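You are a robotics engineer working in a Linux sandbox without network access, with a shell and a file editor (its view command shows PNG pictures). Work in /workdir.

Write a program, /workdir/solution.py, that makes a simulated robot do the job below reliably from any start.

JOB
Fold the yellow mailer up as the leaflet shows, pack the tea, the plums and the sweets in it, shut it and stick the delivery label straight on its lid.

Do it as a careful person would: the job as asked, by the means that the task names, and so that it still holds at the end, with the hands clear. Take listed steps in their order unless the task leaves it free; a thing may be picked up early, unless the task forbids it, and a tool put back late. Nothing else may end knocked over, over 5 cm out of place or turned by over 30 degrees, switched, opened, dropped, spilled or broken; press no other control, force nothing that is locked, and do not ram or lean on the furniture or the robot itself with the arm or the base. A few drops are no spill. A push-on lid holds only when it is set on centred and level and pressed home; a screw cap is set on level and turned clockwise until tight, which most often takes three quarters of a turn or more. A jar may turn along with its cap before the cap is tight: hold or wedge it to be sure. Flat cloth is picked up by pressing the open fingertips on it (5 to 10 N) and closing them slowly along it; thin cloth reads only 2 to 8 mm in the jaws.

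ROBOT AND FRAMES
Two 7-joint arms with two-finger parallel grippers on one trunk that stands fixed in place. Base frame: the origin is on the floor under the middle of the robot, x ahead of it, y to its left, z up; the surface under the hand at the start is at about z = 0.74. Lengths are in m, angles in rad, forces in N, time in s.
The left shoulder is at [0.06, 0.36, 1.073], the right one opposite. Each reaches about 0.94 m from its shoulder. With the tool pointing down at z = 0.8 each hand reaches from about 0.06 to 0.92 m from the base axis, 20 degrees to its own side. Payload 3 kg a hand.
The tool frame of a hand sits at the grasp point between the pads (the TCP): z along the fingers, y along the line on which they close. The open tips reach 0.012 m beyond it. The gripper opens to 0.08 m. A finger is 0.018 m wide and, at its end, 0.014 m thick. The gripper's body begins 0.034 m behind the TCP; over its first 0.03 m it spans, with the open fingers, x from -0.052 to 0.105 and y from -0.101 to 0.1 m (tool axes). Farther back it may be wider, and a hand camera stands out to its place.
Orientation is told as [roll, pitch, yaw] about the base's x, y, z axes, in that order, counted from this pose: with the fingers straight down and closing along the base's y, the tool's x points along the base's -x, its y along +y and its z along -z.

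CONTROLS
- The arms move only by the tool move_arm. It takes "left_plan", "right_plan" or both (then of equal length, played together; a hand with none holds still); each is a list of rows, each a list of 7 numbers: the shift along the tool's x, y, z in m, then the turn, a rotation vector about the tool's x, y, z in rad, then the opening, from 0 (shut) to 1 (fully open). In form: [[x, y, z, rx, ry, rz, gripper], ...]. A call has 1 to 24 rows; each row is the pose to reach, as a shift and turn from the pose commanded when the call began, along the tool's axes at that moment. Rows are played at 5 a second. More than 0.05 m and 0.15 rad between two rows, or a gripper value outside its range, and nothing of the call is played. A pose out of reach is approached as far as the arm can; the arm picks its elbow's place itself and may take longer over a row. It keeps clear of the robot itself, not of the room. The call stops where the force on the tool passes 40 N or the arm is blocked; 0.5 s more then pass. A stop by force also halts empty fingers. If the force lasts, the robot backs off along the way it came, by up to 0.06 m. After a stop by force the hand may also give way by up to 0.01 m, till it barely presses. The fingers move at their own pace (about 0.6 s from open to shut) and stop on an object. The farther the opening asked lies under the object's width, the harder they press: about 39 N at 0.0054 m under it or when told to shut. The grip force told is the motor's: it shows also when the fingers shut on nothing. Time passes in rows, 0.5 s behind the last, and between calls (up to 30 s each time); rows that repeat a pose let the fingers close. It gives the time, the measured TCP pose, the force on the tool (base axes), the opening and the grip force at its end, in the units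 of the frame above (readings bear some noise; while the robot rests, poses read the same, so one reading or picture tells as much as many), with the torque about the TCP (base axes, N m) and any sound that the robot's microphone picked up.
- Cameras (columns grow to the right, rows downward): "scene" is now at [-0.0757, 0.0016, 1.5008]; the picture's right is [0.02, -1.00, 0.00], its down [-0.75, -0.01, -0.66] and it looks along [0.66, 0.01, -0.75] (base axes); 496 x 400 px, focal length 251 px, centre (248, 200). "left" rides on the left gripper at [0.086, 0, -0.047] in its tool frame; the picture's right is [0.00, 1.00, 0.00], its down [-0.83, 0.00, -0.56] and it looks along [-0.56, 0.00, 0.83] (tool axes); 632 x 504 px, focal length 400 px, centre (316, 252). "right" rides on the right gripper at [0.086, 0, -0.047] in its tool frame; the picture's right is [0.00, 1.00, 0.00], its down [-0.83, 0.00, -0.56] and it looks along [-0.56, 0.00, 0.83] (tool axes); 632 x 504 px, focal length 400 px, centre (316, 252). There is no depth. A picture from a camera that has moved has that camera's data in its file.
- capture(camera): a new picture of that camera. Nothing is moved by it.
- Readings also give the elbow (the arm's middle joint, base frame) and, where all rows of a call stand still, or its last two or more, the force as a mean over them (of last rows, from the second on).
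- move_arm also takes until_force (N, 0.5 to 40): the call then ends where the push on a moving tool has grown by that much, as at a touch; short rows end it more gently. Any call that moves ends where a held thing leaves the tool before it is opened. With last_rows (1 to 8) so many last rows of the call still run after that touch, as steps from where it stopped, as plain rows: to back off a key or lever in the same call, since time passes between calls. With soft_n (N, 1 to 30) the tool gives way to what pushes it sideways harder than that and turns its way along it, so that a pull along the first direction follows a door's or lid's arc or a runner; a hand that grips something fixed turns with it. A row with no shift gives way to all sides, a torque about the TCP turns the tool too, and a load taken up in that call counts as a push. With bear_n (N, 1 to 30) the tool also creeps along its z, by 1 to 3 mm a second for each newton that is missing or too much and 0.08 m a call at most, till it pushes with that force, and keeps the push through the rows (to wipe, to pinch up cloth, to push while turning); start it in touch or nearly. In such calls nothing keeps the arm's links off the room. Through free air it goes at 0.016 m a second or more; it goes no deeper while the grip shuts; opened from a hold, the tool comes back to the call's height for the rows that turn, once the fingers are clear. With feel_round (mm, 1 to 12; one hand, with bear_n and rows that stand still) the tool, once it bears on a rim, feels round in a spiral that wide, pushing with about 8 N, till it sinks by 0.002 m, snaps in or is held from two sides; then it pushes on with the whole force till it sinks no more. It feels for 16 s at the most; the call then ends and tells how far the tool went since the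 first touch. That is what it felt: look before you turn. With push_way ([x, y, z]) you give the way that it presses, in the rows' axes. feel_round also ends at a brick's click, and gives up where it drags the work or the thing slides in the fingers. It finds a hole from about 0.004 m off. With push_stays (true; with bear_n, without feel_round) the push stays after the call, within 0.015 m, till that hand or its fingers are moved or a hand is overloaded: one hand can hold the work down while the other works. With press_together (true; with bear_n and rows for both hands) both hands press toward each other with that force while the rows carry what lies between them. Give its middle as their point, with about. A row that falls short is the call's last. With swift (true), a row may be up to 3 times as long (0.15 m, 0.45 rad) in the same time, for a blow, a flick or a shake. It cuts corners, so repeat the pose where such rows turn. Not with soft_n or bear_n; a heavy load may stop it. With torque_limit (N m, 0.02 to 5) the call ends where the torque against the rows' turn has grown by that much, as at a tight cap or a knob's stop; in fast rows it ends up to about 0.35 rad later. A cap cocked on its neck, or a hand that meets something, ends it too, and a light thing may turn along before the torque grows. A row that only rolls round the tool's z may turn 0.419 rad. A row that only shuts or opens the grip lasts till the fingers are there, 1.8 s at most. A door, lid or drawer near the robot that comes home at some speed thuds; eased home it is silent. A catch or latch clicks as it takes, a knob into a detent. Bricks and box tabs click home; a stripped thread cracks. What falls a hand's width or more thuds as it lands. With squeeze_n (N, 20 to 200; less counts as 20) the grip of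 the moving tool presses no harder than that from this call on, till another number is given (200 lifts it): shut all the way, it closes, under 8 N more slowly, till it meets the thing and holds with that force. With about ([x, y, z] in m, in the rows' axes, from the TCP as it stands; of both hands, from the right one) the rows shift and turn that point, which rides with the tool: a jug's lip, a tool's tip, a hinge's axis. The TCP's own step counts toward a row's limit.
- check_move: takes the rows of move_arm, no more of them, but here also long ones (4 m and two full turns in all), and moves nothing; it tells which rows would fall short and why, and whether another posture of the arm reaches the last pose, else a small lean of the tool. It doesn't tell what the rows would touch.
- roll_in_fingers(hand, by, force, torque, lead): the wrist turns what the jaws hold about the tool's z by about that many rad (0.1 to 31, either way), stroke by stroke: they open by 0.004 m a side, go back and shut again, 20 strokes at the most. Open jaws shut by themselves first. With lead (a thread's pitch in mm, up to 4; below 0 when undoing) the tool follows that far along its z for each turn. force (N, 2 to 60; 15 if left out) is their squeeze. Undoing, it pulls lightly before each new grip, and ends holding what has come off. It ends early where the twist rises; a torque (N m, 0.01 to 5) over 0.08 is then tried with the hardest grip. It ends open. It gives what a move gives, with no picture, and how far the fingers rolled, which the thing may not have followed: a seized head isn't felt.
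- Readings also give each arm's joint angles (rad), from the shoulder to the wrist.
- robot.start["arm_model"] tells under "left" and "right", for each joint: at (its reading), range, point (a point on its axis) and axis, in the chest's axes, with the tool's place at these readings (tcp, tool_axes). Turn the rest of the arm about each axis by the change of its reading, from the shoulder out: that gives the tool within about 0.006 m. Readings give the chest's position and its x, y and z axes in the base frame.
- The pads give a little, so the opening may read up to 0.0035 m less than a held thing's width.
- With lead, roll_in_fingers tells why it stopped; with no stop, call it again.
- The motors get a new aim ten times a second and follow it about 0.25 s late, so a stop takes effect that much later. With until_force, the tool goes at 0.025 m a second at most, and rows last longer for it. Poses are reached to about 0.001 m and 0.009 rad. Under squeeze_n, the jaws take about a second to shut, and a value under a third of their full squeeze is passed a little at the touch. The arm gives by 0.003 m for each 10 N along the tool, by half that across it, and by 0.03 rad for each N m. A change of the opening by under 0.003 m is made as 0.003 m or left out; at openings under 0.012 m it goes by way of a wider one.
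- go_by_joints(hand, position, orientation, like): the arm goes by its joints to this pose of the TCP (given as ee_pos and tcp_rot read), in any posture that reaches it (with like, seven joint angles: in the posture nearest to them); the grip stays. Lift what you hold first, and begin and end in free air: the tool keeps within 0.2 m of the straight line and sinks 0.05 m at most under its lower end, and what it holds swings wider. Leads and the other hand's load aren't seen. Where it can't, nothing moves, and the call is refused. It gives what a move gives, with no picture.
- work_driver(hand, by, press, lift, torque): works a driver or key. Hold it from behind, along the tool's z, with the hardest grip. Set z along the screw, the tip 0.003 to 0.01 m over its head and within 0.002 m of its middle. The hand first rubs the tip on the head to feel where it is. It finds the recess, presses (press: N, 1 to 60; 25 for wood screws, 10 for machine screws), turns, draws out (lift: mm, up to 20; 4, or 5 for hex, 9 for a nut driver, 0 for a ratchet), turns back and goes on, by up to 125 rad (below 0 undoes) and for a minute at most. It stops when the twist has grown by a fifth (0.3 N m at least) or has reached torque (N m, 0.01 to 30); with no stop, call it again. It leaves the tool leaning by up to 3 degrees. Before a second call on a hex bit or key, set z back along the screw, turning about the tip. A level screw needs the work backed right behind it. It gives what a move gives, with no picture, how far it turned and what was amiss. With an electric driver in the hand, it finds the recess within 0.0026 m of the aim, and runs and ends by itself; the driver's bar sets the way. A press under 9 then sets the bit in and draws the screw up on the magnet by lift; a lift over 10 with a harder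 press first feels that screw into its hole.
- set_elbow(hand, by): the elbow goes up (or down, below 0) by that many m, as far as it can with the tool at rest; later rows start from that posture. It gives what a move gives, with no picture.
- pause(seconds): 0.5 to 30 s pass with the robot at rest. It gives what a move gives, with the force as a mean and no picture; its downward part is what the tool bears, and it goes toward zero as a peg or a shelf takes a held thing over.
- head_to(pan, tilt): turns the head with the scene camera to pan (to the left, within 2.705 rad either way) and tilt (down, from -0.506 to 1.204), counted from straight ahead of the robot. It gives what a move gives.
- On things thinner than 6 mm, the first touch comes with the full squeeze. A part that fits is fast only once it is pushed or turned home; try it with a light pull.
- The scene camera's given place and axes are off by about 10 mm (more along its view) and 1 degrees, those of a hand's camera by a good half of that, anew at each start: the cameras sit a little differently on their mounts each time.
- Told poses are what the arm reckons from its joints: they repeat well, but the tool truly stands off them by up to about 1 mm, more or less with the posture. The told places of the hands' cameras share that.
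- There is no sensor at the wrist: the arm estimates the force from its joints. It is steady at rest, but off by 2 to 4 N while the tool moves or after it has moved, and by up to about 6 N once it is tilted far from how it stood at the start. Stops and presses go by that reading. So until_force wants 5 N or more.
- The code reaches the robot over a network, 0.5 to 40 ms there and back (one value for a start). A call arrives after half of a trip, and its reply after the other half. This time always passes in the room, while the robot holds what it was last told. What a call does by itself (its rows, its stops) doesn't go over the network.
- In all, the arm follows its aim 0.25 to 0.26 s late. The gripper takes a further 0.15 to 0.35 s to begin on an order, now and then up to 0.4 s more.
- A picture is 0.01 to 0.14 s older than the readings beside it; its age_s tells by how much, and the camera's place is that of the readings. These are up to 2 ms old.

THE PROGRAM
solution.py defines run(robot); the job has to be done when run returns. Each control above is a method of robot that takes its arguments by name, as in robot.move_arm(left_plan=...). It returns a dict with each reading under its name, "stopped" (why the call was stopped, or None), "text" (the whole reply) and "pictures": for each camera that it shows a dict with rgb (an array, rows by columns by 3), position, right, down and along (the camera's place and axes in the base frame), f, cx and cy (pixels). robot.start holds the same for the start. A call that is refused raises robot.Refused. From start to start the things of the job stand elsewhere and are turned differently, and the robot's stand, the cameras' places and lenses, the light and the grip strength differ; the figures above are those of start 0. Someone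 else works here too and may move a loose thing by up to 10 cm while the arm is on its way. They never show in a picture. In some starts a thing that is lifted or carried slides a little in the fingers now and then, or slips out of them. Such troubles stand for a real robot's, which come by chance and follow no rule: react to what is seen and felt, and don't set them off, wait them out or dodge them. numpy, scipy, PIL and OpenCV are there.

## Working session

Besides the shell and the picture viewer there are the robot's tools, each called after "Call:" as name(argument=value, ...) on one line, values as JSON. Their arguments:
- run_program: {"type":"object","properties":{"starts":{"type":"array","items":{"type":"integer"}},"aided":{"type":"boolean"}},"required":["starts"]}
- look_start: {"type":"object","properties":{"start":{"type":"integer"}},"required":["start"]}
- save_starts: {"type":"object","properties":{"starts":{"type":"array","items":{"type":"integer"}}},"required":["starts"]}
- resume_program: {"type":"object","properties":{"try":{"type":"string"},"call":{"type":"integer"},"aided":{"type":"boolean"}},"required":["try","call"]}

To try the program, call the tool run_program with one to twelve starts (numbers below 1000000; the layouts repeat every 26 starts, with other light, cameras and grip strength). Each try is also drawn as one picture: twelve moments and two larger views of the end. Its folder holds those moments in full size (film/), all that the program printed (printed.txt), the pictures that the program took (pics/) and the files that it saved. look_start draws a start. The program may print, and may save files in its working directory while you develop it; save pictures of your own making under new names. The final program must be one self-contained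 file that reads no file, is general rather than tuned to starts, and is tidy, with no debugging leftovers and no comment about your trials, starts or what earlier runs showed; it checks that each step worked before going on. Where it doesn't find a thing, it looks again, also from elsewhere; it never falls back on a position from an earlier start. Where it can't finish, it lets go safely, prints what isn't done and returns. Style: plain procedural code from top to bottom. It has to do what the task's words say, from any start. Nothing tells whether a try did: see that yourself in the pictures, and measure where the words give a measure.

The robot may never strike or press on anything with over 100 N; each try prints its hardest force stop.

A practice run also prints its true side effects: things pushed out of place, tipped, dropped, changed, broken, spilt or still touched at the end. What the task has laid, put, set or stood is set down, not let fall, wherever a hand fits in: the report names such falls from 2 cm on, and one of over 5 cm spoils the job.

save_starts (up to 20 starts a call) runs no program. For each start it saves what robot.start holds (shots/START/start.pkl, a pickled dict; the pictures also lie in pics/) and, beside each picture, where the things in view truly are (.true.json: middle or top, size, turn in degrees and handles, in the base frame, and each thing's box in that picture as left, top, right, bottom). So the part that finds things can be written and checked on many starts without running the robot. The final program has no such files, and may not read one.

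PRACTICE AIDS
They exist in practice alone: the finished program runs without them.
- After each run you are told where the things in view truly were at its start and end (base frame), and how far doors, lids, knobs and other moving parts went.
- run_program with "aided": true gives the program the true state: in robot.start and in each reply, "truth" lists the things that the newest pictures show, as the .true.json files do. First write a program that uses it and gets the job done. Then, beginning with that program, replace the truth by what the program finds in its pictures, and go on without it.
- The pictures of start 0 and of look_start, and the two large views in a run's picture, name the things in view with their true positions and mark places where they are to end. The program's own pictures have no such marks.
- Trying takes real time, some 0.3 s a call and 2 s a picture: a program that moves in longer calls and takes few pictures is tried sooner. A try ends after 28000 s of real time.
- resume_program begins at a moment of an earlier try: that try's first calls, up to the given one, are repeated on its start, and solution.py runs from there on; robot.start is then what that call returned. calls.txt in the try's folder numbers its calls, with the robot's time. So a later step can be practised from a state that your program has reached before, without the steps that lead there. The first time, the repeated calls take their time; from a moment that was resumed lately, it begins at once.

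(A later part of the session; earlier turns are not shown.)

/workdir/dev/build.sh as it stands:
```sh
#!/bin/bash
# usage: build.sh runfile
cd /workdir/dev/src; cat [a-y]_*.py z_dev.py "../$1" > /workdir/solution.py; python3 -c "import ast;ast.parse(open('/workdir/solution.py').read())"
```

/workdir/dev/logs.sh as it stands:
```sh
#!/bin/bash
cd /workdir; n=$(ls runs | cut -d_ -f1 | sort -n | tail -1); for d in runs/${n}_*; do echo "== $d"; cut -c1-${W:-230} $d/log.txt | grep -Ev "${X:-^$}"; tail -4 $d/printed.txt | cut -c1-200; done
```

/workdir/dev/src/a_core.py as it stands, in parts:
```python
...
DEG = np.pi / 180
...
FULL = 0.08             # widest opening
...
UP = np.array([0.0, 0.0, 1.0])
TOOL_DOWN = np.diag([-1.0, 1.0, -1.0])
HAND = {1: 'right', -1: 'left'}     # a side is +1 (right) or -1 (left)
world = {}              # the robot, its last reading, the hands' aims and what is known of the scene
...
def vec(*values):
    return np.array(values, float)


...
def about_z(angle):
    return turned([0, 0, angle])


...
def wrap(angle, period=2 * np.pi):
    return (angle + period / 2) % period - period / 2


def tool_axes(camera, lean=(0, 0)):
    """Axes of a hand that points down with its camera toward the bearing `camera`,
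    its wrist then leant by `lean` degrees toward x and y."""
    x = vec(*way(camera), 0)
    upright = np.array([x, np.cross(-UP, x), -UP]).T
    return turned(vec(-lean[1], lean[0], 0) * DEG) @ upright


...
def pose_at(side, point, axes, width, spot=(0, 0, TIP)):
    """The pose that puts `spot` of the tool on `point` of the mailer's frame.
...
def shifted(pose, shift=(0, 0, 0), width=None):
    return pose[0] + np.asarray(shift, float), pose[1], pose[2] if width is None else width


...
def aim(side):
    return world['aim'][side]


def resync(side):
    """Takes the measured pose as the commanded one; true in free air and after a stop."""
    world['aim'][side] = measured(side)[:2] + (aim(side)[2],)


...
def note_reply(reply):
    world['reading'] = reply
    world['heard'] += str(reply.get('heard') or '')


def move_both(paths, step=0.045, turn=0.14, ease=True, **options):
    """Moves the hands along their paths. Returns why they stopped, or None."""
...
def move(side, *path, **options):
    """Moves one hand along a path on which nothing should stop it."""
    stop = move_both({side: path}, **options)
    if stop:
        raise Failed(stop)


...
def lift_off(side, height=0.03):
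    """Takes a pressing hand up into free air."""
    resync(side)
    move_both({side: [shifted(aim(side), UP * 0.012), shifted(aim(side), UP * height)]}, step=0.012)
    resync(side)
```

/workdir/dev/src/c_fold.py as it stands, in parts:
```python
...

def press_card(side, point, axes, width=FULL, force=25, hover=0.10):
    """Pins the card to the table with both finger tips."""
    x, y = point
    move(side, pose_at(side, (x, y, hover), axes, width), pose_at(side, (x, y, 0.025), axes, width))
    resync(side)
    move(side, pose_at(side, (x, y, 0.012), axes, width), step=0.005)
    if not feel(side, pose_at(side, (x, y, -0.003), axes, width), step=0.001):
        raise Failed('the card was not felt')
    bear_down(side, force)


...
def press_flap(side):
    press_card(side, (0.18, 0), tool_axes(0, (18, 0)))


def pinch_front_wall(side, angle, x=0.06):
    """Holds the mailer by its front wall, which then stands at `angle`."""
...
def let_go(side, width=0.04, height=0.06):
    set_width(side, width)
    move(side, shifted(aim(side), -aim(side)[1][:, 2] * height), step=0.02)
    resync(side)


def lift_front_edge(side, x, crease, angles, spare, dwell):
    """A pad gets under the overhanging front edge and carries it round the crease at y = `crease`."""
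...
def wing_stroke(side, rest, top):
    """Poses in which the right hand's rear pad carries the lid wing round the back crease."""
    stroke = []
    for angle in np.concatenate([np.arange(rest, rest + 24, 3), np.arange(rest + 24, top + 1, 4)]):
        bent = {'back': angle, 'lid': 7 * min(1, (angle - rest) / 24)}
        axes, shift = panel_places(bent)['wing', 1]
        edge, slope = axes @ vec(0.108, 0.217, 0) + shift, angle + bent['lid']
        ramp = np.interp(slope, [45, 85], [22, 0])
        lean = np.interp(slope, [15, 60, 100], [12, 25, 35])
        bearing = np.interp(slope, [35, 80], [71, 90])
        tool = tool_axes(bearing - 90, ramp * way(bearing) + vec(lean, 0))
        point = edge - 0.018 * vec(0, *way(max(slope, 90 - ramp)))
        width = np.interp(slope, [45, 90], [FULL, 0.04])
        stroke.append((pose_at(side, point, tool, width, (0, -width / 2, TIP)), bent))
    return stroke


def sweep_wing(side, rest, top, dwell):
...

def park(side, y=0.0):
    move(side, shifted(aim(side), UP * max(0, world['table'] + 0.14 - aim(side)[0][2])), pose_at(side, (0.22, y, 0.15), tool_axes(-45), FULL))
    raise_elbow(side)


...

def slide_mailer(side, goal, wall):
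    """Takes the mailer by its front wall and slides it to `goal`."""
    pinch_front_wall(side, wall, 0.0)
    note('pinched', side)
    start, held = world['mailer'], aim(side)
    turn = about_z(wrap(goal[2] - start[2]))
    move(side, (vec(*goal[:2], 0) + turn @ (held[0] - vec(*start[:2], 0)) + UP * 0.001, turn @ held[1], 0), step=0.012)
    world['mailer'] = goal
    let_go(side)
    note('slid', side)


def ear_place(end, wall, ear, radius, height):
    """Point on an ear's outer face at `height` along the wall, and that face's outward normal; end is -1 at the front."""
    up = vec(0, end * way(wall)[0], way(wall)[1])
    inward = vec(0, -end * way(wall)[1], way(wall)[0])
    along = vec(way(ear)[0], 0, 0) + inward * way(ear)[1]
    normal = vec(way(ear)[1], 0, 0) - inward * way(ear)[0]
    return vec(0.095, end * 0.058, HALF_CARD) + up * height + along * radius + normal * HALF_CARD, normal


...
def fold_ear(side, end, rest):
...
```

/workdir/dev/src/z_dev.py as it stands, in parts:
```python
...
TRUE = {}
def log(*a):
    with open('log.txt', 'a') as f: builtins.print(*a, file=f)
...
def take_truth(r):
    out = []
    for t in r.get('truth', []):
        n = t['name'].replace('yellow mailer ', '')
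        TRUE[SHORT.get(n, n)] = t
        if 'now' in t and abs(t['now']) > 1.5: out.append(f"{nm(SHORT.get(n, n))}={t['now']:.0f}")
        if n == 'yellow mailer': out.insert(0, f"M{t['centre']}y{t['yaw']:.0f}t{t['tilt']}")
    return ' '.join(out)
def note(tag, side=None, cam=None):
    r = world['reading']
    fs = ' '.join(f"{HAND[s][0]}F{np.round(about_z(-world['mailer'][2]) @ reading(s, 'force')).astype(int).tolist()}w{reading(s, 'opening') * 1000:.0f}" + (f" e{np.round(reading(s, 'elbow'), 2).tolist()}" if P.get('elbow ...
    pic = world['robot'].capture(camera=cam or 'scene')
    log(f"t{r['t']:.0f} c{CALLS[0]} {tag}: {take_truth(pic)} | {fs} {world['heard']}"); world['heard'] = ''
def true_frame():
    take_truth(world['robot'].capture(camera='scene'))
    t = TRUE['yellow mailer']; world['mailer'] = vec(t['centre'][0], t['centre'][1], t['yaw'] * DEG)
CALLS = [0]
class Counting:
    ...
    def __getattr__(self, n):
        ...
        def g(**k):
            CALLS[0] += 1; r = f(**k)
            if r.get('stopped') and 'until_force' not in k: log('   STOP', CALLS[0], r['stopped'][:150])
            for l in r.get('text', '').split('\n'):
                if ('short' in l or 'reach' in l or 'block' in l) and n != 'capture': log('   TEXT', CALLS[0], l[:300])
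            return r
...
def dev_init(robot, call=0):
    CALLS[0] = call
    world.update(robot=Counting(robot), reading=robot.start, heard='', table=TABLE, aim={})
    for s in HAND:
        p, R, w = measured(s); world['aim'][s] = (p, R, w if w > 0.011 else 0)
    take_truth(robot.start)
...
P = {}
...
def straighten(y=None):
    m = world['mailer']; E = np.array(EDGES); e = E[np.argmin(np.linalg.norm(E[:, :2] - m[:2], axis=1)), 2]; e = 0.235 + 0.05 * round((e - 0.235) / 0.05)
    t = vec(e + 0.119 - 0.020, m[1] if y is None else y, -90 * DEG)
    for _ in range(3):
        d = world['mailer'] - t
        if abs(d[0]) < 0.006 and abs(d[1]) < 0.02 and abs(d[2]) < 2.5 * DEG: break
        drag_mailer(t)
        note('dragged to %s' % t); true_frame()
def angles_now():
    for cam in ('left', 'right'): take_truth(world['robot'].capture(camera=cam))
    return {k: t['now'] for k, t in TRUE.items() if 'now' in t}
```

Call:
run_program(starts=[8,25], aided=true)

```text
start 8: the program ran to its end; ended at 153 s after 90 calls; force stops 0; side effects: none; picture: runs/046_start8/film.png
truly, at the start (base frame, m): yellow mailer middle [0.391, -0.046, 0.741], turned -86.0 degrees; tea middle [0.548, 0.181, 0.752], turned -66.0 degrees; yellow mailer inside top [0.395, -0.045, 0.743], turned -86.0 degrees; plums middle [0.53, 0.301, 0.751], turned 154.0 degrees; sweets middle [0.663, 0.198, 0.749], turned -20.0 degrees; delivery label middle [0.514, -0.402, 0.815], turned -69.0 degrees; yellow mailer right back ear middle [0.485, -0.16, 0.741], turned to 0.0 degrees (shut 90.0, open 0.0); yellow mailer right lid wing middle [0.573, -0.144, 0.741], turned to 0.0 degrees (shut 90.0, open 0.0); yellow mailer right wall top middle [0.402, -0.208, 0.741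], turned to 0.0 degrees (shut 90.0, open 0.0); yellow mailer right outer wall middle [0.399, -0.174, 0.741], turned to -0.0 degrees (shut 90.0, open 0.0); yellow mailer right inner wall middle [0.404, -0.241, 0.741], turned to 0.0 degrees (shut 90.0, open 0.0); yellow mailer left lid wing middle [0.559, 0.075, 0.741], turned to 0.0 degrees (shut 90.0, open 0.0); yellow mailer back wall middle [0.479, -0.04, 0.741], turned to -0.0 degrees (shut 90.0, open 0.0); yellow mailer lid middle [0.565, -0.034, 0.741], turned to -0.0 degrees (shut 90.0, open 0.0); label feeder middle [0.554, -0.386, 0.777], turned -69.0 degrees; yellow mailer left back ear middle [0.47, 0.08, 0.741], turned to 0.0 degrees (shut 90.0, open 0.0)
truly, at the end (base frame, m): yellow mailer middle [0.499, -0.088, 0.741], turned -90.0 degrees; yellow mailer inside top [0.503, -0.088, 0.743], turned -90.0 degrees; plums middle [0.53, 0.301, 0.751], turned 154.0 degrees; delivery label middle [0.514, -0.402, 0.815], turned -69.0 degrees; yellow mailer front wall middle [0.433, -0.088, 0.771], turned to 73.7 degrees (shut 90.0, open 0.0); yellow mailer left front ear middle [0.433, 0.032, 0.77], turned to 0.1 degrees (shut 90.0, open 0.0); yellow mailer right front ear middle [0.434, -0.209, 0.77], turned to 0.0 degrees (shut 90.0, open 0.0); yellow mailer left outer wall middle [0.499, 0.041, 0.742], turned to 0.3 degrees (shut 90.0, open 0.0); yellow mailer back wall middle [0.578, -0.088, 0.764], turned to 46.6 degrees (shut 90.0, open 0.0); yellow mailer left wall top middle [0.499, 0.075, 0.742], turned to 0.0 degrees (shut 90.0, open 0.0); yellow mailer right outer wall middle [0.5, -0.217, 0.742], turned to 0.0 degrees (shut 90.0, open 0.0); yellow mailer left back ear middle [0.577, 0.032, 0.763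], turned to 0.0 degrees (shut 90.0, open 0.0); yellow mailer right wall top middle [0.5, -0.251, 0.742], turned to -0.3 degrees (shut 90.0, open 0.0); yellow mailer right inner wall middle [0.5, -0.284, 0.742], turned to 0.2 degrees (shut 90.0, open 0.0); yellow mailer left inner wall middle [0.499, 0.108, 0.742], turned to -0.0 degrees (shut 90.0, open 0.0); yellow mailer lid middle [0.638, -0.088, 0.826], turned to -0.5 degrees (shut 90.0, open 0.0)
truly, parts that move: yellow mailer right back ear turns from 90 (shut) to 0 (open) degrees: 0 at the start, 0 to 0.1 on the way, 0.1 at the end; yellow mailer right lid wing turns from 90 (shut) to 0 (open) degrees: 0 at the start, 0 to 4 on the way, 1.3 at the end; yellow mailer right wall top turns from 90 (shut) to 0 (open) degrees: 0 at the start, -0.3 to 4.5 on the way, -0.3 at the end; yellow mailer right outer wall turns from 90 (shut) to 0 (open) degrees: -0 at the start, -5.3 to 3.9 on the way, 0 at the end; yellow mailer right inner wall turns from 90 (shut) to 0 (open) degrees: 0 at the start, 0 to 5.9 on the way, 0.2 at the end; yellow mailer left lid wing turns from 90 (shut) to 0 (open) degrees: 0 at the start, 0 to 0 on the way, 0 at the end; yellow mailer back wall turns from 90 (shut) to 0 (open) degrees: -0 at the start, -0 to 98.1 on the way, 46.6 at the end; yellow mailer lid turns from 90 (shut) to 0 (open) degrees: -0 at the start, -0.5 to 8.5 on the way, -0.5 at the end

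start 25: the program ran to its end; ended at 102 s after 60 calls; force stops 0; side effects: none; picture: runs/046_start25/film.png
truly, at the start (base frame, m): yellow mailer middle [0.395, -0.03, 0.741], turned -87.0 degrees; tea middle [0.576, 0.188, 0.752], turned 10.0 degrees; yellow mailer inside top [0.399, -0.03, 0.743], turned -87.0 degrees; plums middle [0.552, 0.408, 0.751], turned 95.0 degrees; sweets middle [0.429, 0.304, 0.749], turned 4.0 degrees; delivery label middle [0.455, -0.39, 0.815], turned -63.0 degrees; yellow mailer right lid wing middle [0.575, -0.13, 0.741], turned to 0.0 degrees (shut 90.0, open 0.0); leaflet middle [0.835, -0.015, 0.873], turned -71.0 degrees; yellow mailer left inner wall middle [0.384, 0.165, 0.741], turned to 0.0 degrees (shut 90.0, open 0.0); yellow mailer lid middle [0.569, -0.021, 0.741], turned to -0.0 degrees (shut 90.0, open 0.0); yellow mailer tuck flap middle [0.651, -0.017, 0.741], turned to -0.0 degrees (shut 90.0, open 0.0); yellow mailer left back ear middle [0.475, 0.094, 0.741], turned to 0.0 degrees (shut 90.0, open 0.0); yellow mailer left lid wing middle [0.564, 0.088, 0.741], turned to 0.0 degrees (shut 90.0, open 0.0); yellow mailer left wall top middle [0.386, 0.132, 0.741], turned to 0.0 degrees (shut 90.0, open 0.0); yellow mailer right back ear middle [0.488, -0.146, 0.741], turned to 0.0 degrees (shut 90.0, open 0.0); yellow mailer back wall middle [0.483, -0.026, 0.741], turned to -0.0 degrees (shut 90.0, open 0.0)
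truly, at the end (base frame, m): yellow mailer middle [0.336, -0.03, 0.742], turned -99.0 degrees; yellow mailer inside top [0.34, -0.03, 0.743], turned -99.0 degrees; sweets middle [0.429, 0.304, 0.749], turned 4.0 degrees; yellow mailer left front ear middle [0.27, 0.103, 0.742], turned to 0.8 degrees (shut 90.0, open 0.0); yellow mailer left outer wall middle [0.357, 0.098, 0.742], turned to 0.8 degrees (shut 90.0, open 0.0); yellow mailer front wall middle [0.249, -0.016, 0.742], turned to -0.0 degrees (shut 90.0, open 0.0); yellow mailer left wall top middle [0.362, 0.131, 0.742], turned to 0.0 degrees (shut 90.0, open 0.0); yellow mailer right inner wall middle [0.305, -0.223, 0.742], turned to -0.0 degrees (shut 90.0, open 0.0); yellow mailer right wall top middle [0.31, -0.191, 0.742], turned to 0.0 degrees (shut 90.0, open 0.0); yellow mailer left back ear middle [0.43, 0.077, 0.764], turned to 0.0 degrees (shut 90.0, open 0.0); yellow mailer back wall middle [0.412, -0.042, 0.765], turned to 50.9 degrees (shut 90.0, open 0.0); yellow mailer left inner wall middle [0.367, 0.164, 0.743], turned to 0.0 degrees (shut 90.0, open 0.0); yellow mailer right outer wall middle [0.315, -0.157, 0.742], turned to 0.4 degrees (shut 90.0, open 0.0); yellow mailer right back ear middle [0.392, -0.161, 0.764], turned to 0.1 degrees (shut 90.0, open 0.0); yellow mailer right lid wing middle [0.447, -0.159, 0.834], turned to 1.4 degrees (shut 90.0, open 0.0); yellow mailer right front ear middle [0.231, -0.135, 0.742], turned to 0.0 degrees (shut 90.0, open 0.0)
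truly, parts that move: yellow mailer right lid wing turns from 90 (shut) to 0 (open) degrees: 0 at the start, 0 to 5.7 on the way, 1.4 at the end; yellow mailer left inner wall turns from 90 (shut) to 0 (open) degrees: 0 at the start, 0 to 0 on the way, 0 at the end; yellow mailer lid turns from 90 (shut) to 0 (open) degrees: -0 at the start, -0 to 8 on the way, 0.9 at the end; yellow mailer tuck flap turns from 90 (shut) to 0 (open) degrees: -0 at the start, -5.4 to -0 on the way, -1.3 at the end; yellow mailer left back ear turns from 90 (shut) to 0 (open) degrees: 0 at the start, 0 to 0 on the way, 0 at the end; yellow mailer left lid wing turns from 90 (shut) to 0 (open) degrees: 0 at the start, 0 to 0 on the way, 0 at the end; yellow mailer left wall top turns from 90 (shut) to 0 (open) degrees: 0 at the start, 0 to 0 on the way, 0 at the end; yellow mailer right back ear turns from 90 (shut) to 0 (open) degrees: 0 at the start, 0 to 0.1 on the way, 0.1 at the end
```

```bash
cd /workdir && dev/logs.sh
```

```text
== runs/046_start25
t18 c10 dragged to [ 0.334  -0.03   -1.5708]: M[0.328, -0.03, 0.742]y-90t0 | lF[1, -1, 0]w0 e[0.14, 0.29, 1.38] rF[-1, -1, -1]w0 e[0.11, -0.31, 1.39] 
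CALL 12
t29 c17 back held: M[0.328, -0.03, 0.742]y-90t0 | lF[2, 0, 0]w80 e[0.09, 0.31, 1.39] rF[0, -7, 22]w50 e[0.28, -0.26, 1.29] 
t35 c21 edge 16: M[0.331, -0.029, 0.756]y-90t14 front=5 back=14 Rout=2 | lF[1, -1, 0]w80 e[0.16, 0.25, 1.36] rF[-1, -6, 23]w50 e[0.28, -0.26, 1.29] 
t38 c23 edge 34: M[0.338, -0.029, 0.772]y-90t32 front=5 back=32 Rout=3 | lF[4, -1, -2]w80 e[0.12, 0.28, 1.38] rF[-1, -5, 22]w50 e[0.28, -0.26, 1.29] 
t40 c25 edge 52: M[0.351, -0.029, 0.786]y-90t50 front=5 back=50 Rout=2 | lF[2, 0, -1]w70 e[0.1, 0.3, 1.39] rF[-2, -3, 21]w50 e[0.28, -0.26, 1.29] 
t53 c30 back creased: M[0.333, -0.029, 0.762]y-90t21 back=20 | lF[2, 1, -2]w80 e[0.15, 0.25, 1.37] rF[-3, -2, -2]w50 e[0.24, -0.28, 1.33] 
   TEXT 33 right hand out of reach, approached as far as the arm can: row 1
   TEXT 35 left hand out of reach, approached as far as the arm can: row 1
t68 c40 base held: M[0.347, -0.024, 0.742]y-93t0 back=22 | lF[1, -1, 22]w11 e[0.16, 0.18, 1.33] rF[-1, 1, 1]w80 e[0.09, -0.35, 1.4] 
t76 c47 wing: M[0.347, -0.025, 0.744]y-93t2 Rwin=3 front=2 lid=4 back=40 | lF[0, -1, 23]w11 e[0.16, 0.18, 1.33] rF[-2, 1, -1]w77 e[0.21, -0.32, 1.36] 
t78 c49 wing: M[0.346, -0.025, 0.747]y-93t6 Rwin=4 front=6 lid=8 back=66 | lF[0, -1, 23]w11 e[0.16, 0.18, 1.33] rF[-1, 2, 1]w48 e[0.11, -0.32, 1.39] 
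t80 c51 wing: M[0.337, -0.029, 0.744]y-98t2 Rwin=6 front=2 lid=4 tuck=-5 back=98 | lF[0, -4, 22]w11 e[0.16, 0.18, 1.33] rF[3, 5, 0]w41 e[0.06, -0.33, 1.4] 
t97 c55 back raised: M[0.336, -0.03, 0.742]y-99t0 back=51 | lF[1, 1, -1]w12 e[0.12, 0.26, 1.38] rF[-2, 1, 1]w63 e[0.15, -0.34, 1.39] 
CALL 56
   TEXT 58 right hand out of reach, approached as far as the arm can: row 1
   TEXT 59 right hand out of reach, approached as far as the arm can: row 3 (row 3: joint 4 at its end (1 is at the shoulder); short by 0.01 m and 0.14 rad)
FAILED the right hand fell short t: 101.8
left_ee_pos: [0.2943, 0.0488, 0.8307]
left_tcp_rot: [-0.264, -0.072, 0.016]
left_force: [1.2, -2.0, 0.3]
left_moment: [0.11, -0.02, -0.2]
left_opening: 0.0115
left_grip_force: 0.2
left_joint angles: [0.796, 0.134, 0.319, 2.744, 1.288, 0.01, -0.175]
left_elbow: [0.125, 0.256, 1.3759]
right_ee_pos: [0.3053, -0.235, 0.8846]
right_tcp_rot: [0.03, -0.101, 0.887]
right_force: [1.3, 2.2, 0.0]
right_moment: [-0.29, 0.3, 0.03]
right_opening: 0.0794
right_grip_force: 0.1
right_joint angles: [-0.56, -1.527, 1.471, 3.032, 1.573, 1.545, -1.342]
right_elbow: [-0.164, -0.123, 1.0949]
right hand out 
t102 c60 fail: M[0.336, -0.03, 0.742]y-99t0 back=51 | lF[2, 1, 0]w12 e[0.12, 0.26, 1.38] rF[-2, 1, 0]w79 e[-0.16, -0.12, 1.09] 
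== runs/046_start8
t16 c10 dragged to [ 0.384  -0.046  -1.5708]: M[0.385, -0.045, 0.742]y-90t0 | lF[-1, -1, 0]w0 e[0.17, 0.28, 1.37] rF[-2, 0, -1]w0 e[0.14, -0.31, 1.38] 
CALL 12
t26 c17 back held: M[0.385, -0.045, 0.742]y-90t0 | lF[1, 0, 1]w80 e[0.13, 0.29, 1.38] rF[3, -7, 22]w50 e[0.28, -0.23, 1.27] 
t33 c21 edge 16: M[0.388, -0.045, 0.755]y-90t13 front=4 back=13 Rout=2 | lF[3, -2, 0]w80 e[0.15, 0.22, 1.35] rF[1, -5, 23]w50 e[0.28, -0.23, 1.27] 
t35 c23 edge 34: M[0.395, -0.045, 0.772]y-90t31 front=6 back=31 Rout=4 | lF[2, -4, 2]w80 e[0.14, 0.26, 1.37] rF[1, -4, 23]w50 e[0.28, -0.23, 1.27] 
t38 c25 edge 52: M[0.407, -0.045, 0.786]y-90t50 front=6 back=49 Rout=2 | lF[1, -2, 1]w70 e[0.13, 0.28, 1.38] rF[1, -3, 22]w50 e[0.28, -0.23, 1.27] 
t52 c30 back creased: M[0.39, -0.045, 0.762]y-90t20 back=20 | lF[2, 0, 1]w78 e[0.14, 0.22, 1.36] rF[-1, -1, -2]w50 e[0.25, -0.25, 1.31] 
   TEXT 33 right hand out of reach, approached as far as the arm can: row 1
   TEXT 35 left hand out of reach, approached as far as the arm can: row 1
t66 c40 base held: M[0.395, -0.043, 0.742]y-91t0 back=21 | lF[-2, -2, 21]w12 e[0.25, 0.24, 1.31] rF[-1, -1, -1]w80 e[0.14, -0.34, 1.39] 
t74 c47 wing: M[0.394, -0.044, 0.742]y-92t1 Rwin=2 lid=5 back=43 | lF[-1, -2, 22]w11 e[0.25, 0.24, 1.31] rF[0, 1, -1]w74 e[0.23, -0.31, 1.35] 
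t76 c49 wing: M[0.391, -0.045, 0.744]y-93t2 Rwin=3 front=2 lid=8 back=66 | lF[0, -2, 20]w11 e[0.25, 0.24, 1.31] rF[0, 1, 0]w49 e[0.15, -0.33, 1.38] 
t78 c51 wing: M[0.387, -0.047, 0.742]y-96t0 Rwin=4 lid=8 back=98 | lF[0, -2, 21]w11 e[0.25, 0.24, 1.31] rF[-1, 1, 0]w39 e[0.1, -0.34, 1.4] 
t96 c55 back raised: M[0.386, -0.047, 0.741]y-96t0 back=52 | lF[1, 0, 0]w12 e[0.15, 0.25, 1.37] rF[-2, -1, 0]w67 e[0.21, -0.34, 1.36] 
CALL 56
   TEXT 58 right hand out of reach, approached as far as the arm can: row 1
   TEXT 64 left hand out of reach, approached as far as the arm can: row 1
t117 c68 edge 24: M[0.389, -0.048, 0.762]y-97t5 Rinn=6 Rtop=4 Rout=-5 front=9 back=52 | lF[2, -8, 1]w80 e[0.05, 0.11, 1.29] rF[-2, -1, 24]w80 e[0.19, -0.24, 1.35] 
t120 c70 edge 78: M[0.393, -0.047, 0.742]y-98t0 front=71 back=51 | lF[1, -5, 0]w33 e[0.16, 0.18, 1.32] rF[-5, 2, 26]w80 e[0.19, -0.24, 1.35] 
t122 c72 edge 132: M[0.393, -0.047, 0.741]y-98t0 front=126 back=51 | lF[2, -2, 6]w30 e[0.19, 0.17, 1.31] rF[-5, 2, 26]w80 e[0.19, -0.24, 1.35] 
   TEXT 77 right hand out of reach, approached as far as the arm can: row 1
t143 c78 front raised: M[0.391, -0.048, 0.742]y-98t0 front=74 back=51 | lF[3, -1, 3]w65 e[0.08, 0.17, 1.34] rF[-2, -1, 1]w80 e[0.02, -0.35, 1.4] 
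CALL 79
t148 c85 pinched: M[0.39, -0.048, 0.742]y-98t0 front=74 back=51 | lF[2, -1, 2]w3 e[0.13, 0.15, 1.31] rF[-1, 0, 0]w80 e[0.02, -0.35, 1.4] 
t153 c89 slid: M[0.499, -0.088, 0.741]y-90t0 front=74 back=47 | lF[0, -1, 2]w40 e[0.21, 0.24, 1.34] rF[-1, 0, 0]w80 e[0.02, -0.35, 1.4] 
CALL 90
```

```bash
cd /workdir
python3 - <<'E'
s=open('dev/src/c_fold.py').read()
a=s.index('def park('); b=s.index('def slide_mailer')
new='''def park(side):
    """Takes a hand up and out to its own side."""
    out = min(world['mailer'][1] * side - 0.30, -0.25) * side
    clear = shifted(aim(side), UP * max(0, world['table'] + 0.13 - aim(side)[0][2]))
    move(side, clear, (vec(0.47, out, world['table'] + 0.17), tool_axes(-135 * side), FULL))
    raise_elbow(side)


def raise_elbow(side):
    note_reply(world['robot'].set_elbow(hand=HAND[side], by=0.3))
    resync(side)


def crease_walls(far):
    """`far` is the hand whose shoulder is farther from the mailer; it does the work that lies close to the robot."""
    press_card(-far, (0.06, 0.072), tool_axes(-90, (0, 35)), 0.05, 22)
    note('back held')
    lift_front_edge(far, 0.03, 0.058, np.arange(0, 61, 2), 8, 8)
    lift_off(-far, 0.06)
    note('back creased'); true_frame()
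    press_card(-far, (0.055, 0.008), tool_axes(-90, (0, 23)), 0.06, 27, 0.08, 0.03)
    note('base held'); true_frame()
    lift_front_edge(far, 0.075, -0.058, np.concatenate([np.arange(0, 24, 3), np.arange(24, 135, 6)]), 55, 12)
    lift_off(-far, 0.1)
    park(-far)
    note('front raised'); true_frame()


'''
s=s[:a]+new+s[b:]
s=s.replace('''force=25, hover=0.10):''','''force=25, hover=0.10, slow=0.025):''').replace("pose_at(side, (x, y, 0.025), axes, width))\n    resync(side)\n    move(side, pose_at(side, (x, y, 0.012), axes, width), step=0.005)","pose_at(side, (x, y, slow), axes, width))\n    resync(side)\n    move(side, pose_at(side, (x, y, 0.012), axes, width), step=0.004)")
s=s.replace("pinch_front_wall(side, wall, 0.0)","pinch_front_wall(side, wall, 0.04)")
s=s.replace("np.interp(slope, [45, 85], [22, 0])","np.interp(slope, [35, 60], [20, 0])")
open('dev/src/c_fold.py','w').write(s)
s=open('dev/src/z_dev.py').read()
s=s.replace("and n != 'capture'","and n not in ('capture', 'set_elbow')")
open('dev/src/z_dev.py','w').write(s)
E
cat > dev/r1.py <<'E'
def run(robot):
    dev_init(robot); true_frame(); P['elbow'] = 0
    try:
        move_both({s: [pose_at(s, (0.24, -0.04, 0.16), about_z(-90 * DEG - world['mailer'][2]) @ tool_axes(0), 0)] for s in HAND})
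        straighten()
        far = 1 if world['mailer'][1] > 0 else -1
        move_both({far: [pose_at(far, (0.08, -0.04, 0.12), tool_axes(0), FULL)], -far: [pose_at(-far, (0.15, 0.06, 0.12), tool_axes(-90), FULL)]})
        log('CALL', CALLS[0])
        crease_walls(far)
        log('CALL', CALLS[0])
        slide_mailer(far, vec(0.46, world['mailer'][1], -90 * DEG), angles_now()['front'])
        true_frame()
        park(far)
        log('CALL', CALLS[0])
        press_flap(-1)
        sweep_wing(1, angles_now()['back'], 130, 12)
        note('back raised'); true_frame()
        log('CALL', CALLS[0])
    except Failed as e:
        log('FAILED', e, world['reading']['text'][-300:]); note('fail')
E
dev/build.sh r1.py
```

```text
(no output)
```

Call:
run_program(starts=[8,25], aided=true)

```text
start 8: the program ran to its end; ended at 107 s after 65 calls; force stops 0; side effects: none; picture: runs/047_start8/film.png
truly, at the start (base frame, m): yellow mailer middle [0.391, -0.046, 0.741], turned -86.0 degrees; tea middle [0.548, 0.181, 0.752], turned -66.0 degrees; yellow mailer inside top [0.395, -0.045, 0.743], turned -86.0 degrees; plums middle [0.53, 0.301, 0.751], turned 154.0 degrees; sweets middle [0.663, 0.198, 0.749], turned -20.0 degrees; delivery label middle [0.514, -0.402, 0.815], turned -69.0 degrees; yellow mailer right back ear middle [0.485, -0.16, 0.741], turned to 0.0 degrees (shut 90.0, open 0.0); yellow mailer right lid wing middle [0.573, -0.144, 0.741], turned to 0.0 degrees (shut 90.0, open 0.0); yellow mailer right wall top middle [0.402, -0.208, 0.741], turned to 0.0 degrees (shut 90.0, open 0.0); yellow mailer right outer wall middle [0.399, -0.174, 0.741], turned to -0.0 degrees (shut 90.0, open 0.0); yellow mailer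 right inner wall middle [0.404, -0.241, 0.741], turned to 0.0 degrees (shut 90.0, open 0.0); yellow mailer left lid wing middle [0.559, 0.075, 0.741], turned to 0.0 degrees (shut 90.0, open 0.0); yellow mailer back wall middle [0.479, -0.04, 0.741], turned to -0.0 degrees (shut 90.0, open 0.0); yellow mailer lid middle [0.565, -0.034, 0.741], turned to -0.0 degrees (shut 90.0, open 0.0); label feeder middle [0.554, -0.386, 0.777], turned -69.0 degrees; yellow mailer left back ear middle [0.47, 0.08, 0.741], turned to 0.0 degrees (shut 90.0, open 0.0)
truly, at the end (base frame, m): yellow mailer middle [0.459, -0.051, 0.742], turned -90.0 degrees; tea middle [0.551, 0.182, 0.752], turned -67.0 degrees; yellow mailer inside top [0.463, -0.051, 0.743], turned -90.0 degrees; plums middle [0.53, 0.301, 0.751], turned 154.0 degrees; delivery label middle [0.514, -0.402, 0.815], turned -69.0 degrees; yellow mailer left front ear middle [0.395, 0.07, 0.77], turned to 0.0 degrees (shut 90.0, open 0.0); yellow mailer left inner wall middle [0.46, 0.145, 0.742], turned to -0.0 degrees (shut 90.0, open 0.0); yellow mailer left wall top middle [0.46, 0.112, 0.742], turned to 0.0 degrees (shut 90.0, open 0.0); label feeder middle [0.554, -0.386, 0.777], turned -69.0 degrees; yellow mailer left outer wall middle [0.46, 0.078, 0.742], turned to 0.0 degrees (shut 90.0, open 0.0); yellow mailer right inner wall middle [0.458, -0.247, 0.742], turned to -0.0 degrees (shut 90.0, open 0.0); yellow mailer left back ear middle [0.545, 0.069, 0.752], turned to 0.0 degrees (shut 90.0, open 0.0); yellow mailer right wall top middle [0.459, -0.214, 0.742], turned to 0.0 degrees (shut 90.0, open 0.0); yellow mailer right outer wall middle [0.459, -0.18, 0.742], turned to 0.0 degrees (shut 90.0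, open 0.0); yellow mailer right front ear middle [0.394, -0.171, 0.77], turned to 0.0 degrees (shut 90.0, open 0.0); yellow mailer front wall middle [0.394, -0.051, 0.771], turned to 74.6 degrees (shut 90.0, open 0.0)
truly, parts that move: yellow mailer right back ear turns from 90 (shut) to 0 (open) degrees: 0 at the start, 0 to 0.1 on the way, 0.1 at the end; yellow mailer right lid wing turns from 90 (shut) to 0 (open) degrees: 0 at the start, 0 to 0.1 on the way, 0.1 at the end; yellow mailer right wall top turns from 90 (shut) to 0 (open) degrees: 0 at the start, 0 to 0 on the way, 0 at the end; yellow mailer right outer wall turns from 90 (shut) to 0 (open) degrees: -0 at the start, -0 to 3.9 on the way, 0 at the end; yellow mailer right inner wall turns from 90 (shut) to 0 (open) degrees: 0 at the start, 0 to 0 on the way, -0 at the end; yellow mailer left lid wing turns from 90 (shut) to 0 (open) degrees: 0 at the start, 0 to 0 on the way, 0 at the end; yellow mailer back wall turns from 90 (shut) to 0 (open) degrees: -0 at the start, -0 to 55.8 on the way, 22.3 at the end; yellow mailer lid turns from 90 (shut) to 0 (open) degrees: -0 at the start, -0 to 0.3 on the way, 0.1 at the end

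start 25: the program ran to its end; ended at 160 s after 92 calls; force stops 0; side effects: order box left inner is still touched; picture: runs/047_start25/film.png
truly, at the start (base frame, m): yellow mailer middle [0.395, -0.03, 0.741], turned -87.0 degrees; tea middle [0.576, 0.188, 0.752], turned 10.0 degrees; yellow mailer inside top [0.399, -0.03, 0.743], turned -87.0 degrees; plums middle [0.552, 0.408, 0.751], turned 95.0 degrees; sweets middle [0.429, 0.304, 0.749], turned 4.0 degrees; delivery label middle [0.455, -0.39, 0.815], turned -63.0 degrees; yellow mailer right lid wing middle [0.575, -0.13, 0.741], turned to 0.0 degrees (shut 90.0, open 0.0); leaflet middle [0.835, -0.015, 0.873], turned -71.0 degrees; yellow mailer left inner wall middle [0.384, 0.165, 0.741], turned to 0.0 degrees (shut 90.0, open 0.0); yellow mailer lid middle [0.569, -0.021, 0.741], turned to -0.0 degrees (shut 90.0, open 0.0); yellow mailer tuck flap middle [0.651, -0.017, 0.741], turned to -0.0 degrees (shut 90.0, open 0.0); yellow mailer left back ear middle [0.475, 0.094, 0.741], turned to 0.0 degrees (shut 90.0, open 0.0); yellow mailer left lid wing middle [0.564, 0.088, 0.741], turned to 0.0 degrees (shut 90.0, open 0.0); yellow mailer left wall top middle [0.386, 0.132, 0.741], turned to 0.0 degrees (shut 90.0, open 0.0); yellow mailer right back ear middle [0.488, -0.146, 0.741], turned to 0.0 degrees (shut 90.0, open 0.0); yellow mailer back wall middle [0.483, -0.026, 0.741], turned to -0.0 degrees (shut 90.0, open 0.0)
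truly, at the end (base frame, m): yellow mailer middle [0.462, -0.038, 0.742], turned -90.0 degrees; tea middle [0.576, 0.188, 0.752], turned 10.0 degrees; yellow mailer inside top [0.466, -0.038, 0.743], turned -90.0 degrees; plums middle [0.552, 0.408, 0.751], turned 95.0 degrees; sweets middle [0.429, 0.304, 0.749], turned 4.0 degrees; delivery label middle [0.455, -0.39, 0.815], turned -63.0 degrees; yellow mailer left inner wall middle [0.462, 0.158, 0.741], turned to 0.3 degrees (shut 90.0, open 0.0); yellow mailer left wall top middle [0.462, 0.125, 0.741], turned to -0.3 degrees (shut 90.0, open 0.0); yellow mailer left outer wall middle [0.462, 0.091, 0.742], turned to 0.0 degrees (shut 90.0, open 0.0); yellow mailer right lid wing middle [0.549, -0.147, 0.856], turned to 1.5 degrees (shut 90.0, open 0.0); yellow mailer left back ear middle [0.527, 0.083, 0.77], turned to 0.0 degrees (shut 90.0, open 0.0); yellow mailer left front ear middle [0.396, 0.082, 0.769], turned to 0.0 degrees (shut 90.0, open 0.0); yellow mailer right back ear middle [0.527, -0.158, 0.77], turned to 0.1 degrees (shut 90.0, open 0.0); yellow mailer left lid wing middle [0.549, 0.072, 0.855], turned to 0.0 degrees (shut 90.0, open 0.0); yellow mailer right inner wall middle [0.462, -0.234, 0.742], turned to -0.0 degrees (shut 90.0, open 0.0); yellow mailer right wall top middle [0.462, -0.201, 0.742], turned to 0.0 degrees (shut 90.0, open 0.0)
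truly, parts that move: yellow mailer right lid wing turns from 90 (shut) to 0 (open) degrees: 0 at the start, 0 to 5.1 on the way, 1.5 at the end; yellow mailer left inner wall turns from 90 (shut) to 0 (open) degrees: 0 at the start, 0 to 0.3 on the way, 0.3 at the end; yellow mailer lid turns from 90 (shut) to 0 (open) degrees: -0 at the start, -1.6 to 7.7 on the way, 6.8 at the end; yellow mailer tuck flap turns from 90 (shut) to 0 (open) degrees: -0 at the start, -0 to -0 on the way, -0 at the end; yellow mailer left back ear turns from 90 (shut) to 0 (open) degrees: 0 at the start, 0 to 0 on the way, 0 at the end; yellow mailer left lid wing turns from 90 (shut) to 0 (open) degrees: 0 at the start, 0 to 0 on the way, 0 at the end; yellow mailer left wall top turns from 90 (shut) to 0 (open) degrees: 0 at the start, -0.3 to 0 on the way, -0.3 at the end; yellow mailer right back ear turns from 90 (shut) to 0 (open) degrees: 0 at the start, 0 to 0.1 on the way, 0.1 at the end
```

```bash
cd /workdir && dev/logs.sh
```

```text
== runs/047_start25
t18 c10 dragged to [ 0.334  -0.03   -1.5708]: M[0.327, -0.03, 0.742]y-90t0 | lF[2, 1, -1]w0 rF[0, 1, 0]w0 
t30 c19 dragged to [ 0.334  -0.03   -1.5708]: M[0.335, -0.031, 0.742]y-90t0 | lF[1, 0, -1]w0 rF[-1, -1, 0]w0 
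CALL 21
t40 c26 back held: M[0.335, -0.031, 0.742]y-90t0 | lF[0, -1, -2]w80 rF[2, -8, 22]w50 
t47 c30 edge 20: M[0.339, -0.03, 0.759]y-90t18 front=5 back=18 Rout=3 | lF[1, -1, -4]w80 rF[1, -6, 21]w50 
t50 c32 edge 40: M[0.349, -0.03, 0.777]y-90t38 front=5 back=38 Rout=3 | lF[2, 0, 0]w80 rF[1, -6, 21]w50 
t52 c34 edge 60: front=5 back=57 | lF[3, -1, -1]w59 rF[1, -5, 21]w50 
t70 c39 back creased: M[0.34, -0.03, 0.762]y-90t21 back=20 | lF[3, 0, -2]w80 rF[-4, -1, -1]w50 
t77 c45 base held: M[0.336, -0.03, 0.741]y-90t0 back=21 | lF[3, 2, 0]w80 rF[2, -7, 27]w60 
t83 c50 edge 24: M[0.337, -0.029, 0.741]y-91t0 front=21 back=21 | lF[1, -3, -3]w80 rF[-1, -6, 27]w60 
t85 c52 edge 78: M[0.339, -0.029, 0.741]y-91t0 front=72 back=21 | lF[-1, -4, -1]w33 rF[0, -1, 28]w60 
t88 c54 edge 132: M[0.339, -0.029, 0.741]y-91t0 front=125 back=21 | lF[2, -1, 4]w30 rF[0, -1, 27]w60 
t110 c60 front raised: M[0.346, -0.029, 0.762]y-92t21 front=74 back=21 | lF[2, 0, -1]w65 rF[-1, 1, 1]w80 
CALL 61
t114 c67 pinched: M[0.35, -0.039, 0.742]y-92t0 front=73 back=22 | lF[1, 2, 7]w3 rF[-2, -1, 1]w80 
t120 c71 slid: M[0.462, -0.038, 0.742]y-90t0 front=74 back=23 | lF[2, 1, -2]w40 rF[-2, -1, 1]w80 
CALL 74
t139 c84 wing: M[0.462, -0.038, 0.742]y-90t0 Rwin=2 lid=5 back=51 | lF[2, -2, 24]w80 rF[0, 0, 1]w69 
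t142 c86 wing: M[0.462, -0.038, 0.742]y-90t0 Rwin=5 lid=8 | lF[2, -2, 23]w80 rF[-1, 3, 3]w40 
t144 c88 wing: M[0.462, -0.038, 0.742]y-90t0 Rwin=5 lid=7 | lF[2, -3, 25]w80 rF[-2, 2, 2]w40 
t160 c91 back raised: M[0.462, -0.038, 0.742]y-90t0 | lF[2, -3, 25]w80 rF[-2, 0, 0]w62 
CALL 92
== runs/047_start8
t16 c10 dragged to [ 0.384  -0.046  -1.5708]: M[0.385, -0.045, 0.742]y-90t0 | lF[-1, -1, 0]w0 rF[-2, 0, -1]w0 
CALL 12
t26 c17 back held: M[0.385, -0.045, 0.742]y-90t0 | lF[1, 0, 0]w80 rF[4, -8, 24]w50 
t33 c21 edge 20: M[0.389, -0.045, 0.759]y-90t17 front=5 back=17 Rout=3 | lF[1, -4, 0]w80 rF[3, -6, 23]w50 
t36 c23 edge 40: M[0.399, -0.044, 0.777]y-90t38 front=5 back=37 Rout=4 | lF[2, -2, 1]w80 rF[3, -5, 22]w50 
   TEXT 24 left hand out of reach, approached as far as the arm can: row 10 (row 10: the arm would meet the other arm; short by 0.004 m and 0.017 rad)
t38 c25 edge 60: M[0.413, -0.044, 0.79]y-90t56 front=5 back=56 Rout=2 | lF[2, -3, 2]w59 rF[2, -4, 22]w50 
t56 c30 back creased: M[0.39, -0.045, 0.762]y-90t20 back=20 | lF[2, -1, 2]w78 rF[-1, -1, -1]w50 
t63 c36 base held: M[0.386, -0.045, 0.741]y-90t0 back=21 | lF[1, 0, 2]w78 rF[3, -9, 28]w60 
t69 c41 edge 24: M[0.388, -0.044, 0.741]y-91t0 front=19 back=21 | lF[3, -6, -1]w79 rF[0, -6, 25]w60 
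t72 c43 edge 78: M[0.389, -0.044, 0.741]y-91t0 front=72 back=21 | lF[2, -5, 1]w34 rF[1, -5, 27]w60 
t74 c45 edge 132: M[0.389, -0.044, 0.741]y-91t0 front=127 back=21 | lF[4, -5, 6]w30 rF[1, -5, 29]w60 
t96 c51 front raised: M[0.395, -0.044, 0.761]y-91t19 front=75 back=21 | lF[2, -2, 1]w66 rF[-1, -1, -1]w80 
CALL 52
t101 c58 pinched: M[0.395, -0.052, 0.742]y-91t0 front=74 back=22 | lF[1, -1, 9]w3 rF[-2, -1, -1]w80 
t105 c62 slid: M[0.459, -0.051, 0.742]y-90t0 front=75 back=22 | lF[2, -1, 1]w40 rF[-1, -1, -1]w80 
   TEXT 64 left hand out of reach, approached as far as the arm can: row 6 (row 6: joint 6, 7 at its end (1 is at the shoulder); short by 0.03 m and 0.105 rad)
FAILED the left hand fell short 93, -0.119, -0.365, 2.681, -0.082, 0.574, -0.688]
right_elbow: [0.1081, -0.3721, 1.3958]
left joints allow a turn about the tool's z of: [5.76, 0.0]
chest position: [-0.0002, 0.0001, 1.0729]
chest axes: [[1.0, 0.0001, 0.0], [-0.0001, 1.0, -0.0001], [0.0, 0.0001, 1.0]]
head pan, tilt: [-0.056, 0.909]
t107 c65 fail: M[0.459, -0.051, 0.742]y-90t0 front=75 | lF[2, -2, 2]w80 rF[-1, 0, -1]w80 
```

```bash
cd /workdir
python3 - <<'E'
s=open('dev/src/c_fold.py').read()
a=s.index('def park('); b=s.index('def crease_walls')
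new='''def park(side):
    """Takes a hand up and out to its own side and unwinds its wrist."""
    position, axes, width = aim(side)
    out = min(world['mailer'][1] * side - 0.30, -0.25) * side
    place = vec(0.48, out, world['table'] + 0.19)
    clear = position + UP * max(0, world['table'] + 0.13 - position[2])
    move_both({side: [(clear, axes, width), (place, axes, width)]})
    tool = Rotation.from_matrix(tool_axes(-135 * side) @ TOOL_DOWN).as_euler('xyz')
    note_reply(world['robot'].go_by_joints(hand=HAND[side], position=place.tolist(), orientation=tool.tolist(),
                                           like=[0.1 * side, 0.1, 0, 2.4, 0, 0.7, 0.8 * side]))
    resync(side)


'''
s=s[:a]+new+s[b:]
s=s.replace('''    lift_off(-far, 0.1)
    park(-far)
    note('front raised'); true_frame()
''','''    note('front raised'); true_frame()
''')
s=s.replace("np.arange(0, 61, 2), 8, 8)","np.arange(0, 55, 2), 8, 5)")
a=s.index('def slide_mailer'); b=s.index('def ear_place')
s=s[:a]+'''def slide_mailer(side, goal):
    """Slides the mailer to `goal` by the hand that grips it."""
    start, held = world['mailer'], aim(side)
    turn = about_z(wrap(goal[2] - start[2]))
    move(side, (vec(*goal[:2], 0) + turn @ (held[0] - vec(*start[:2], 0)) + UP * 0.001, turn @ held[1], 0), step=0.012)
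    world['mailer'] = goal


'''+s[b:]
open('dev/src/c_fold.py','w').write(s)
s=open('dev/src/z_dev.py').read()
s=s.replace('''def true_frame():''','''def full(tag):
    for cam in ('left', 'right', 'scene'): take_truth(world['robot'].capture(camera=cam))
    log(f"t{world['reading']['t']:.0f} c{CALLS[0]} {tag}:", take_truth({'truth': list(TRUE.values())}), world['heard']); world['heard'] = ''
    t = TRUE['yellow mailer']; world['mailer'] = vec(t['centre'][0], t['centre'][1], t['yaw'] * DEG)
def true_frame():''')
s=s.replace("    r = world['reading']\n    fs =","    if P.get('quiet'): return\n    r = world['reading']\n    fs =")
open('dev/src/z_dev.py','w').write(s)
E
cat > dev/r1.py <<'E'
def run(robot):
    dev_init(robot); true_frame(); P['quiet'] = 1
    try:
        move_both({s: [pose_at(s, (0.24, -0.04, 0.16), about_z(-90 * DEG - world['mailer'][2]) @ tool_axes(0), 0)] for s in HAND})
        straighten()
        far = 1 if world['mailer'][1] > 0 else -1
        move_both({far: [pose_at(far, (0.08, -0.04, 0.12), tool_axes(0), FULL)], -far: [pose_at(-far, (0.15, 0.06, 0.12), tool_axes(-90), FULL)]})
        crease_walls(far)
        pinch_front_wall(far, 74, 0.075)
        lift_off(-far, 0.1); park(-far)
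        slide_mailer(far, vec(0.48, world['mailer'][1] - 0.04, -90 * DEG))
        press_flap(-far)
        let_go(far); park(far)
        full('slid'); P['quiet'] = 0
        sweep_wing(far, 22, 130, 12)
        full('back raised')
        move(far, pose_at(far, (0.22, 0.06, 0.12), tool_axes(0, (30, 0)), FULL))
        fold_ear(far, 1, 70)
        fold_ear(far, -1, 74)
        full('ears')
    except Failed as e:
        log('FAILED', e); note('fail')
E
dev/build.sh r1.py
```

```text
(no output)
```

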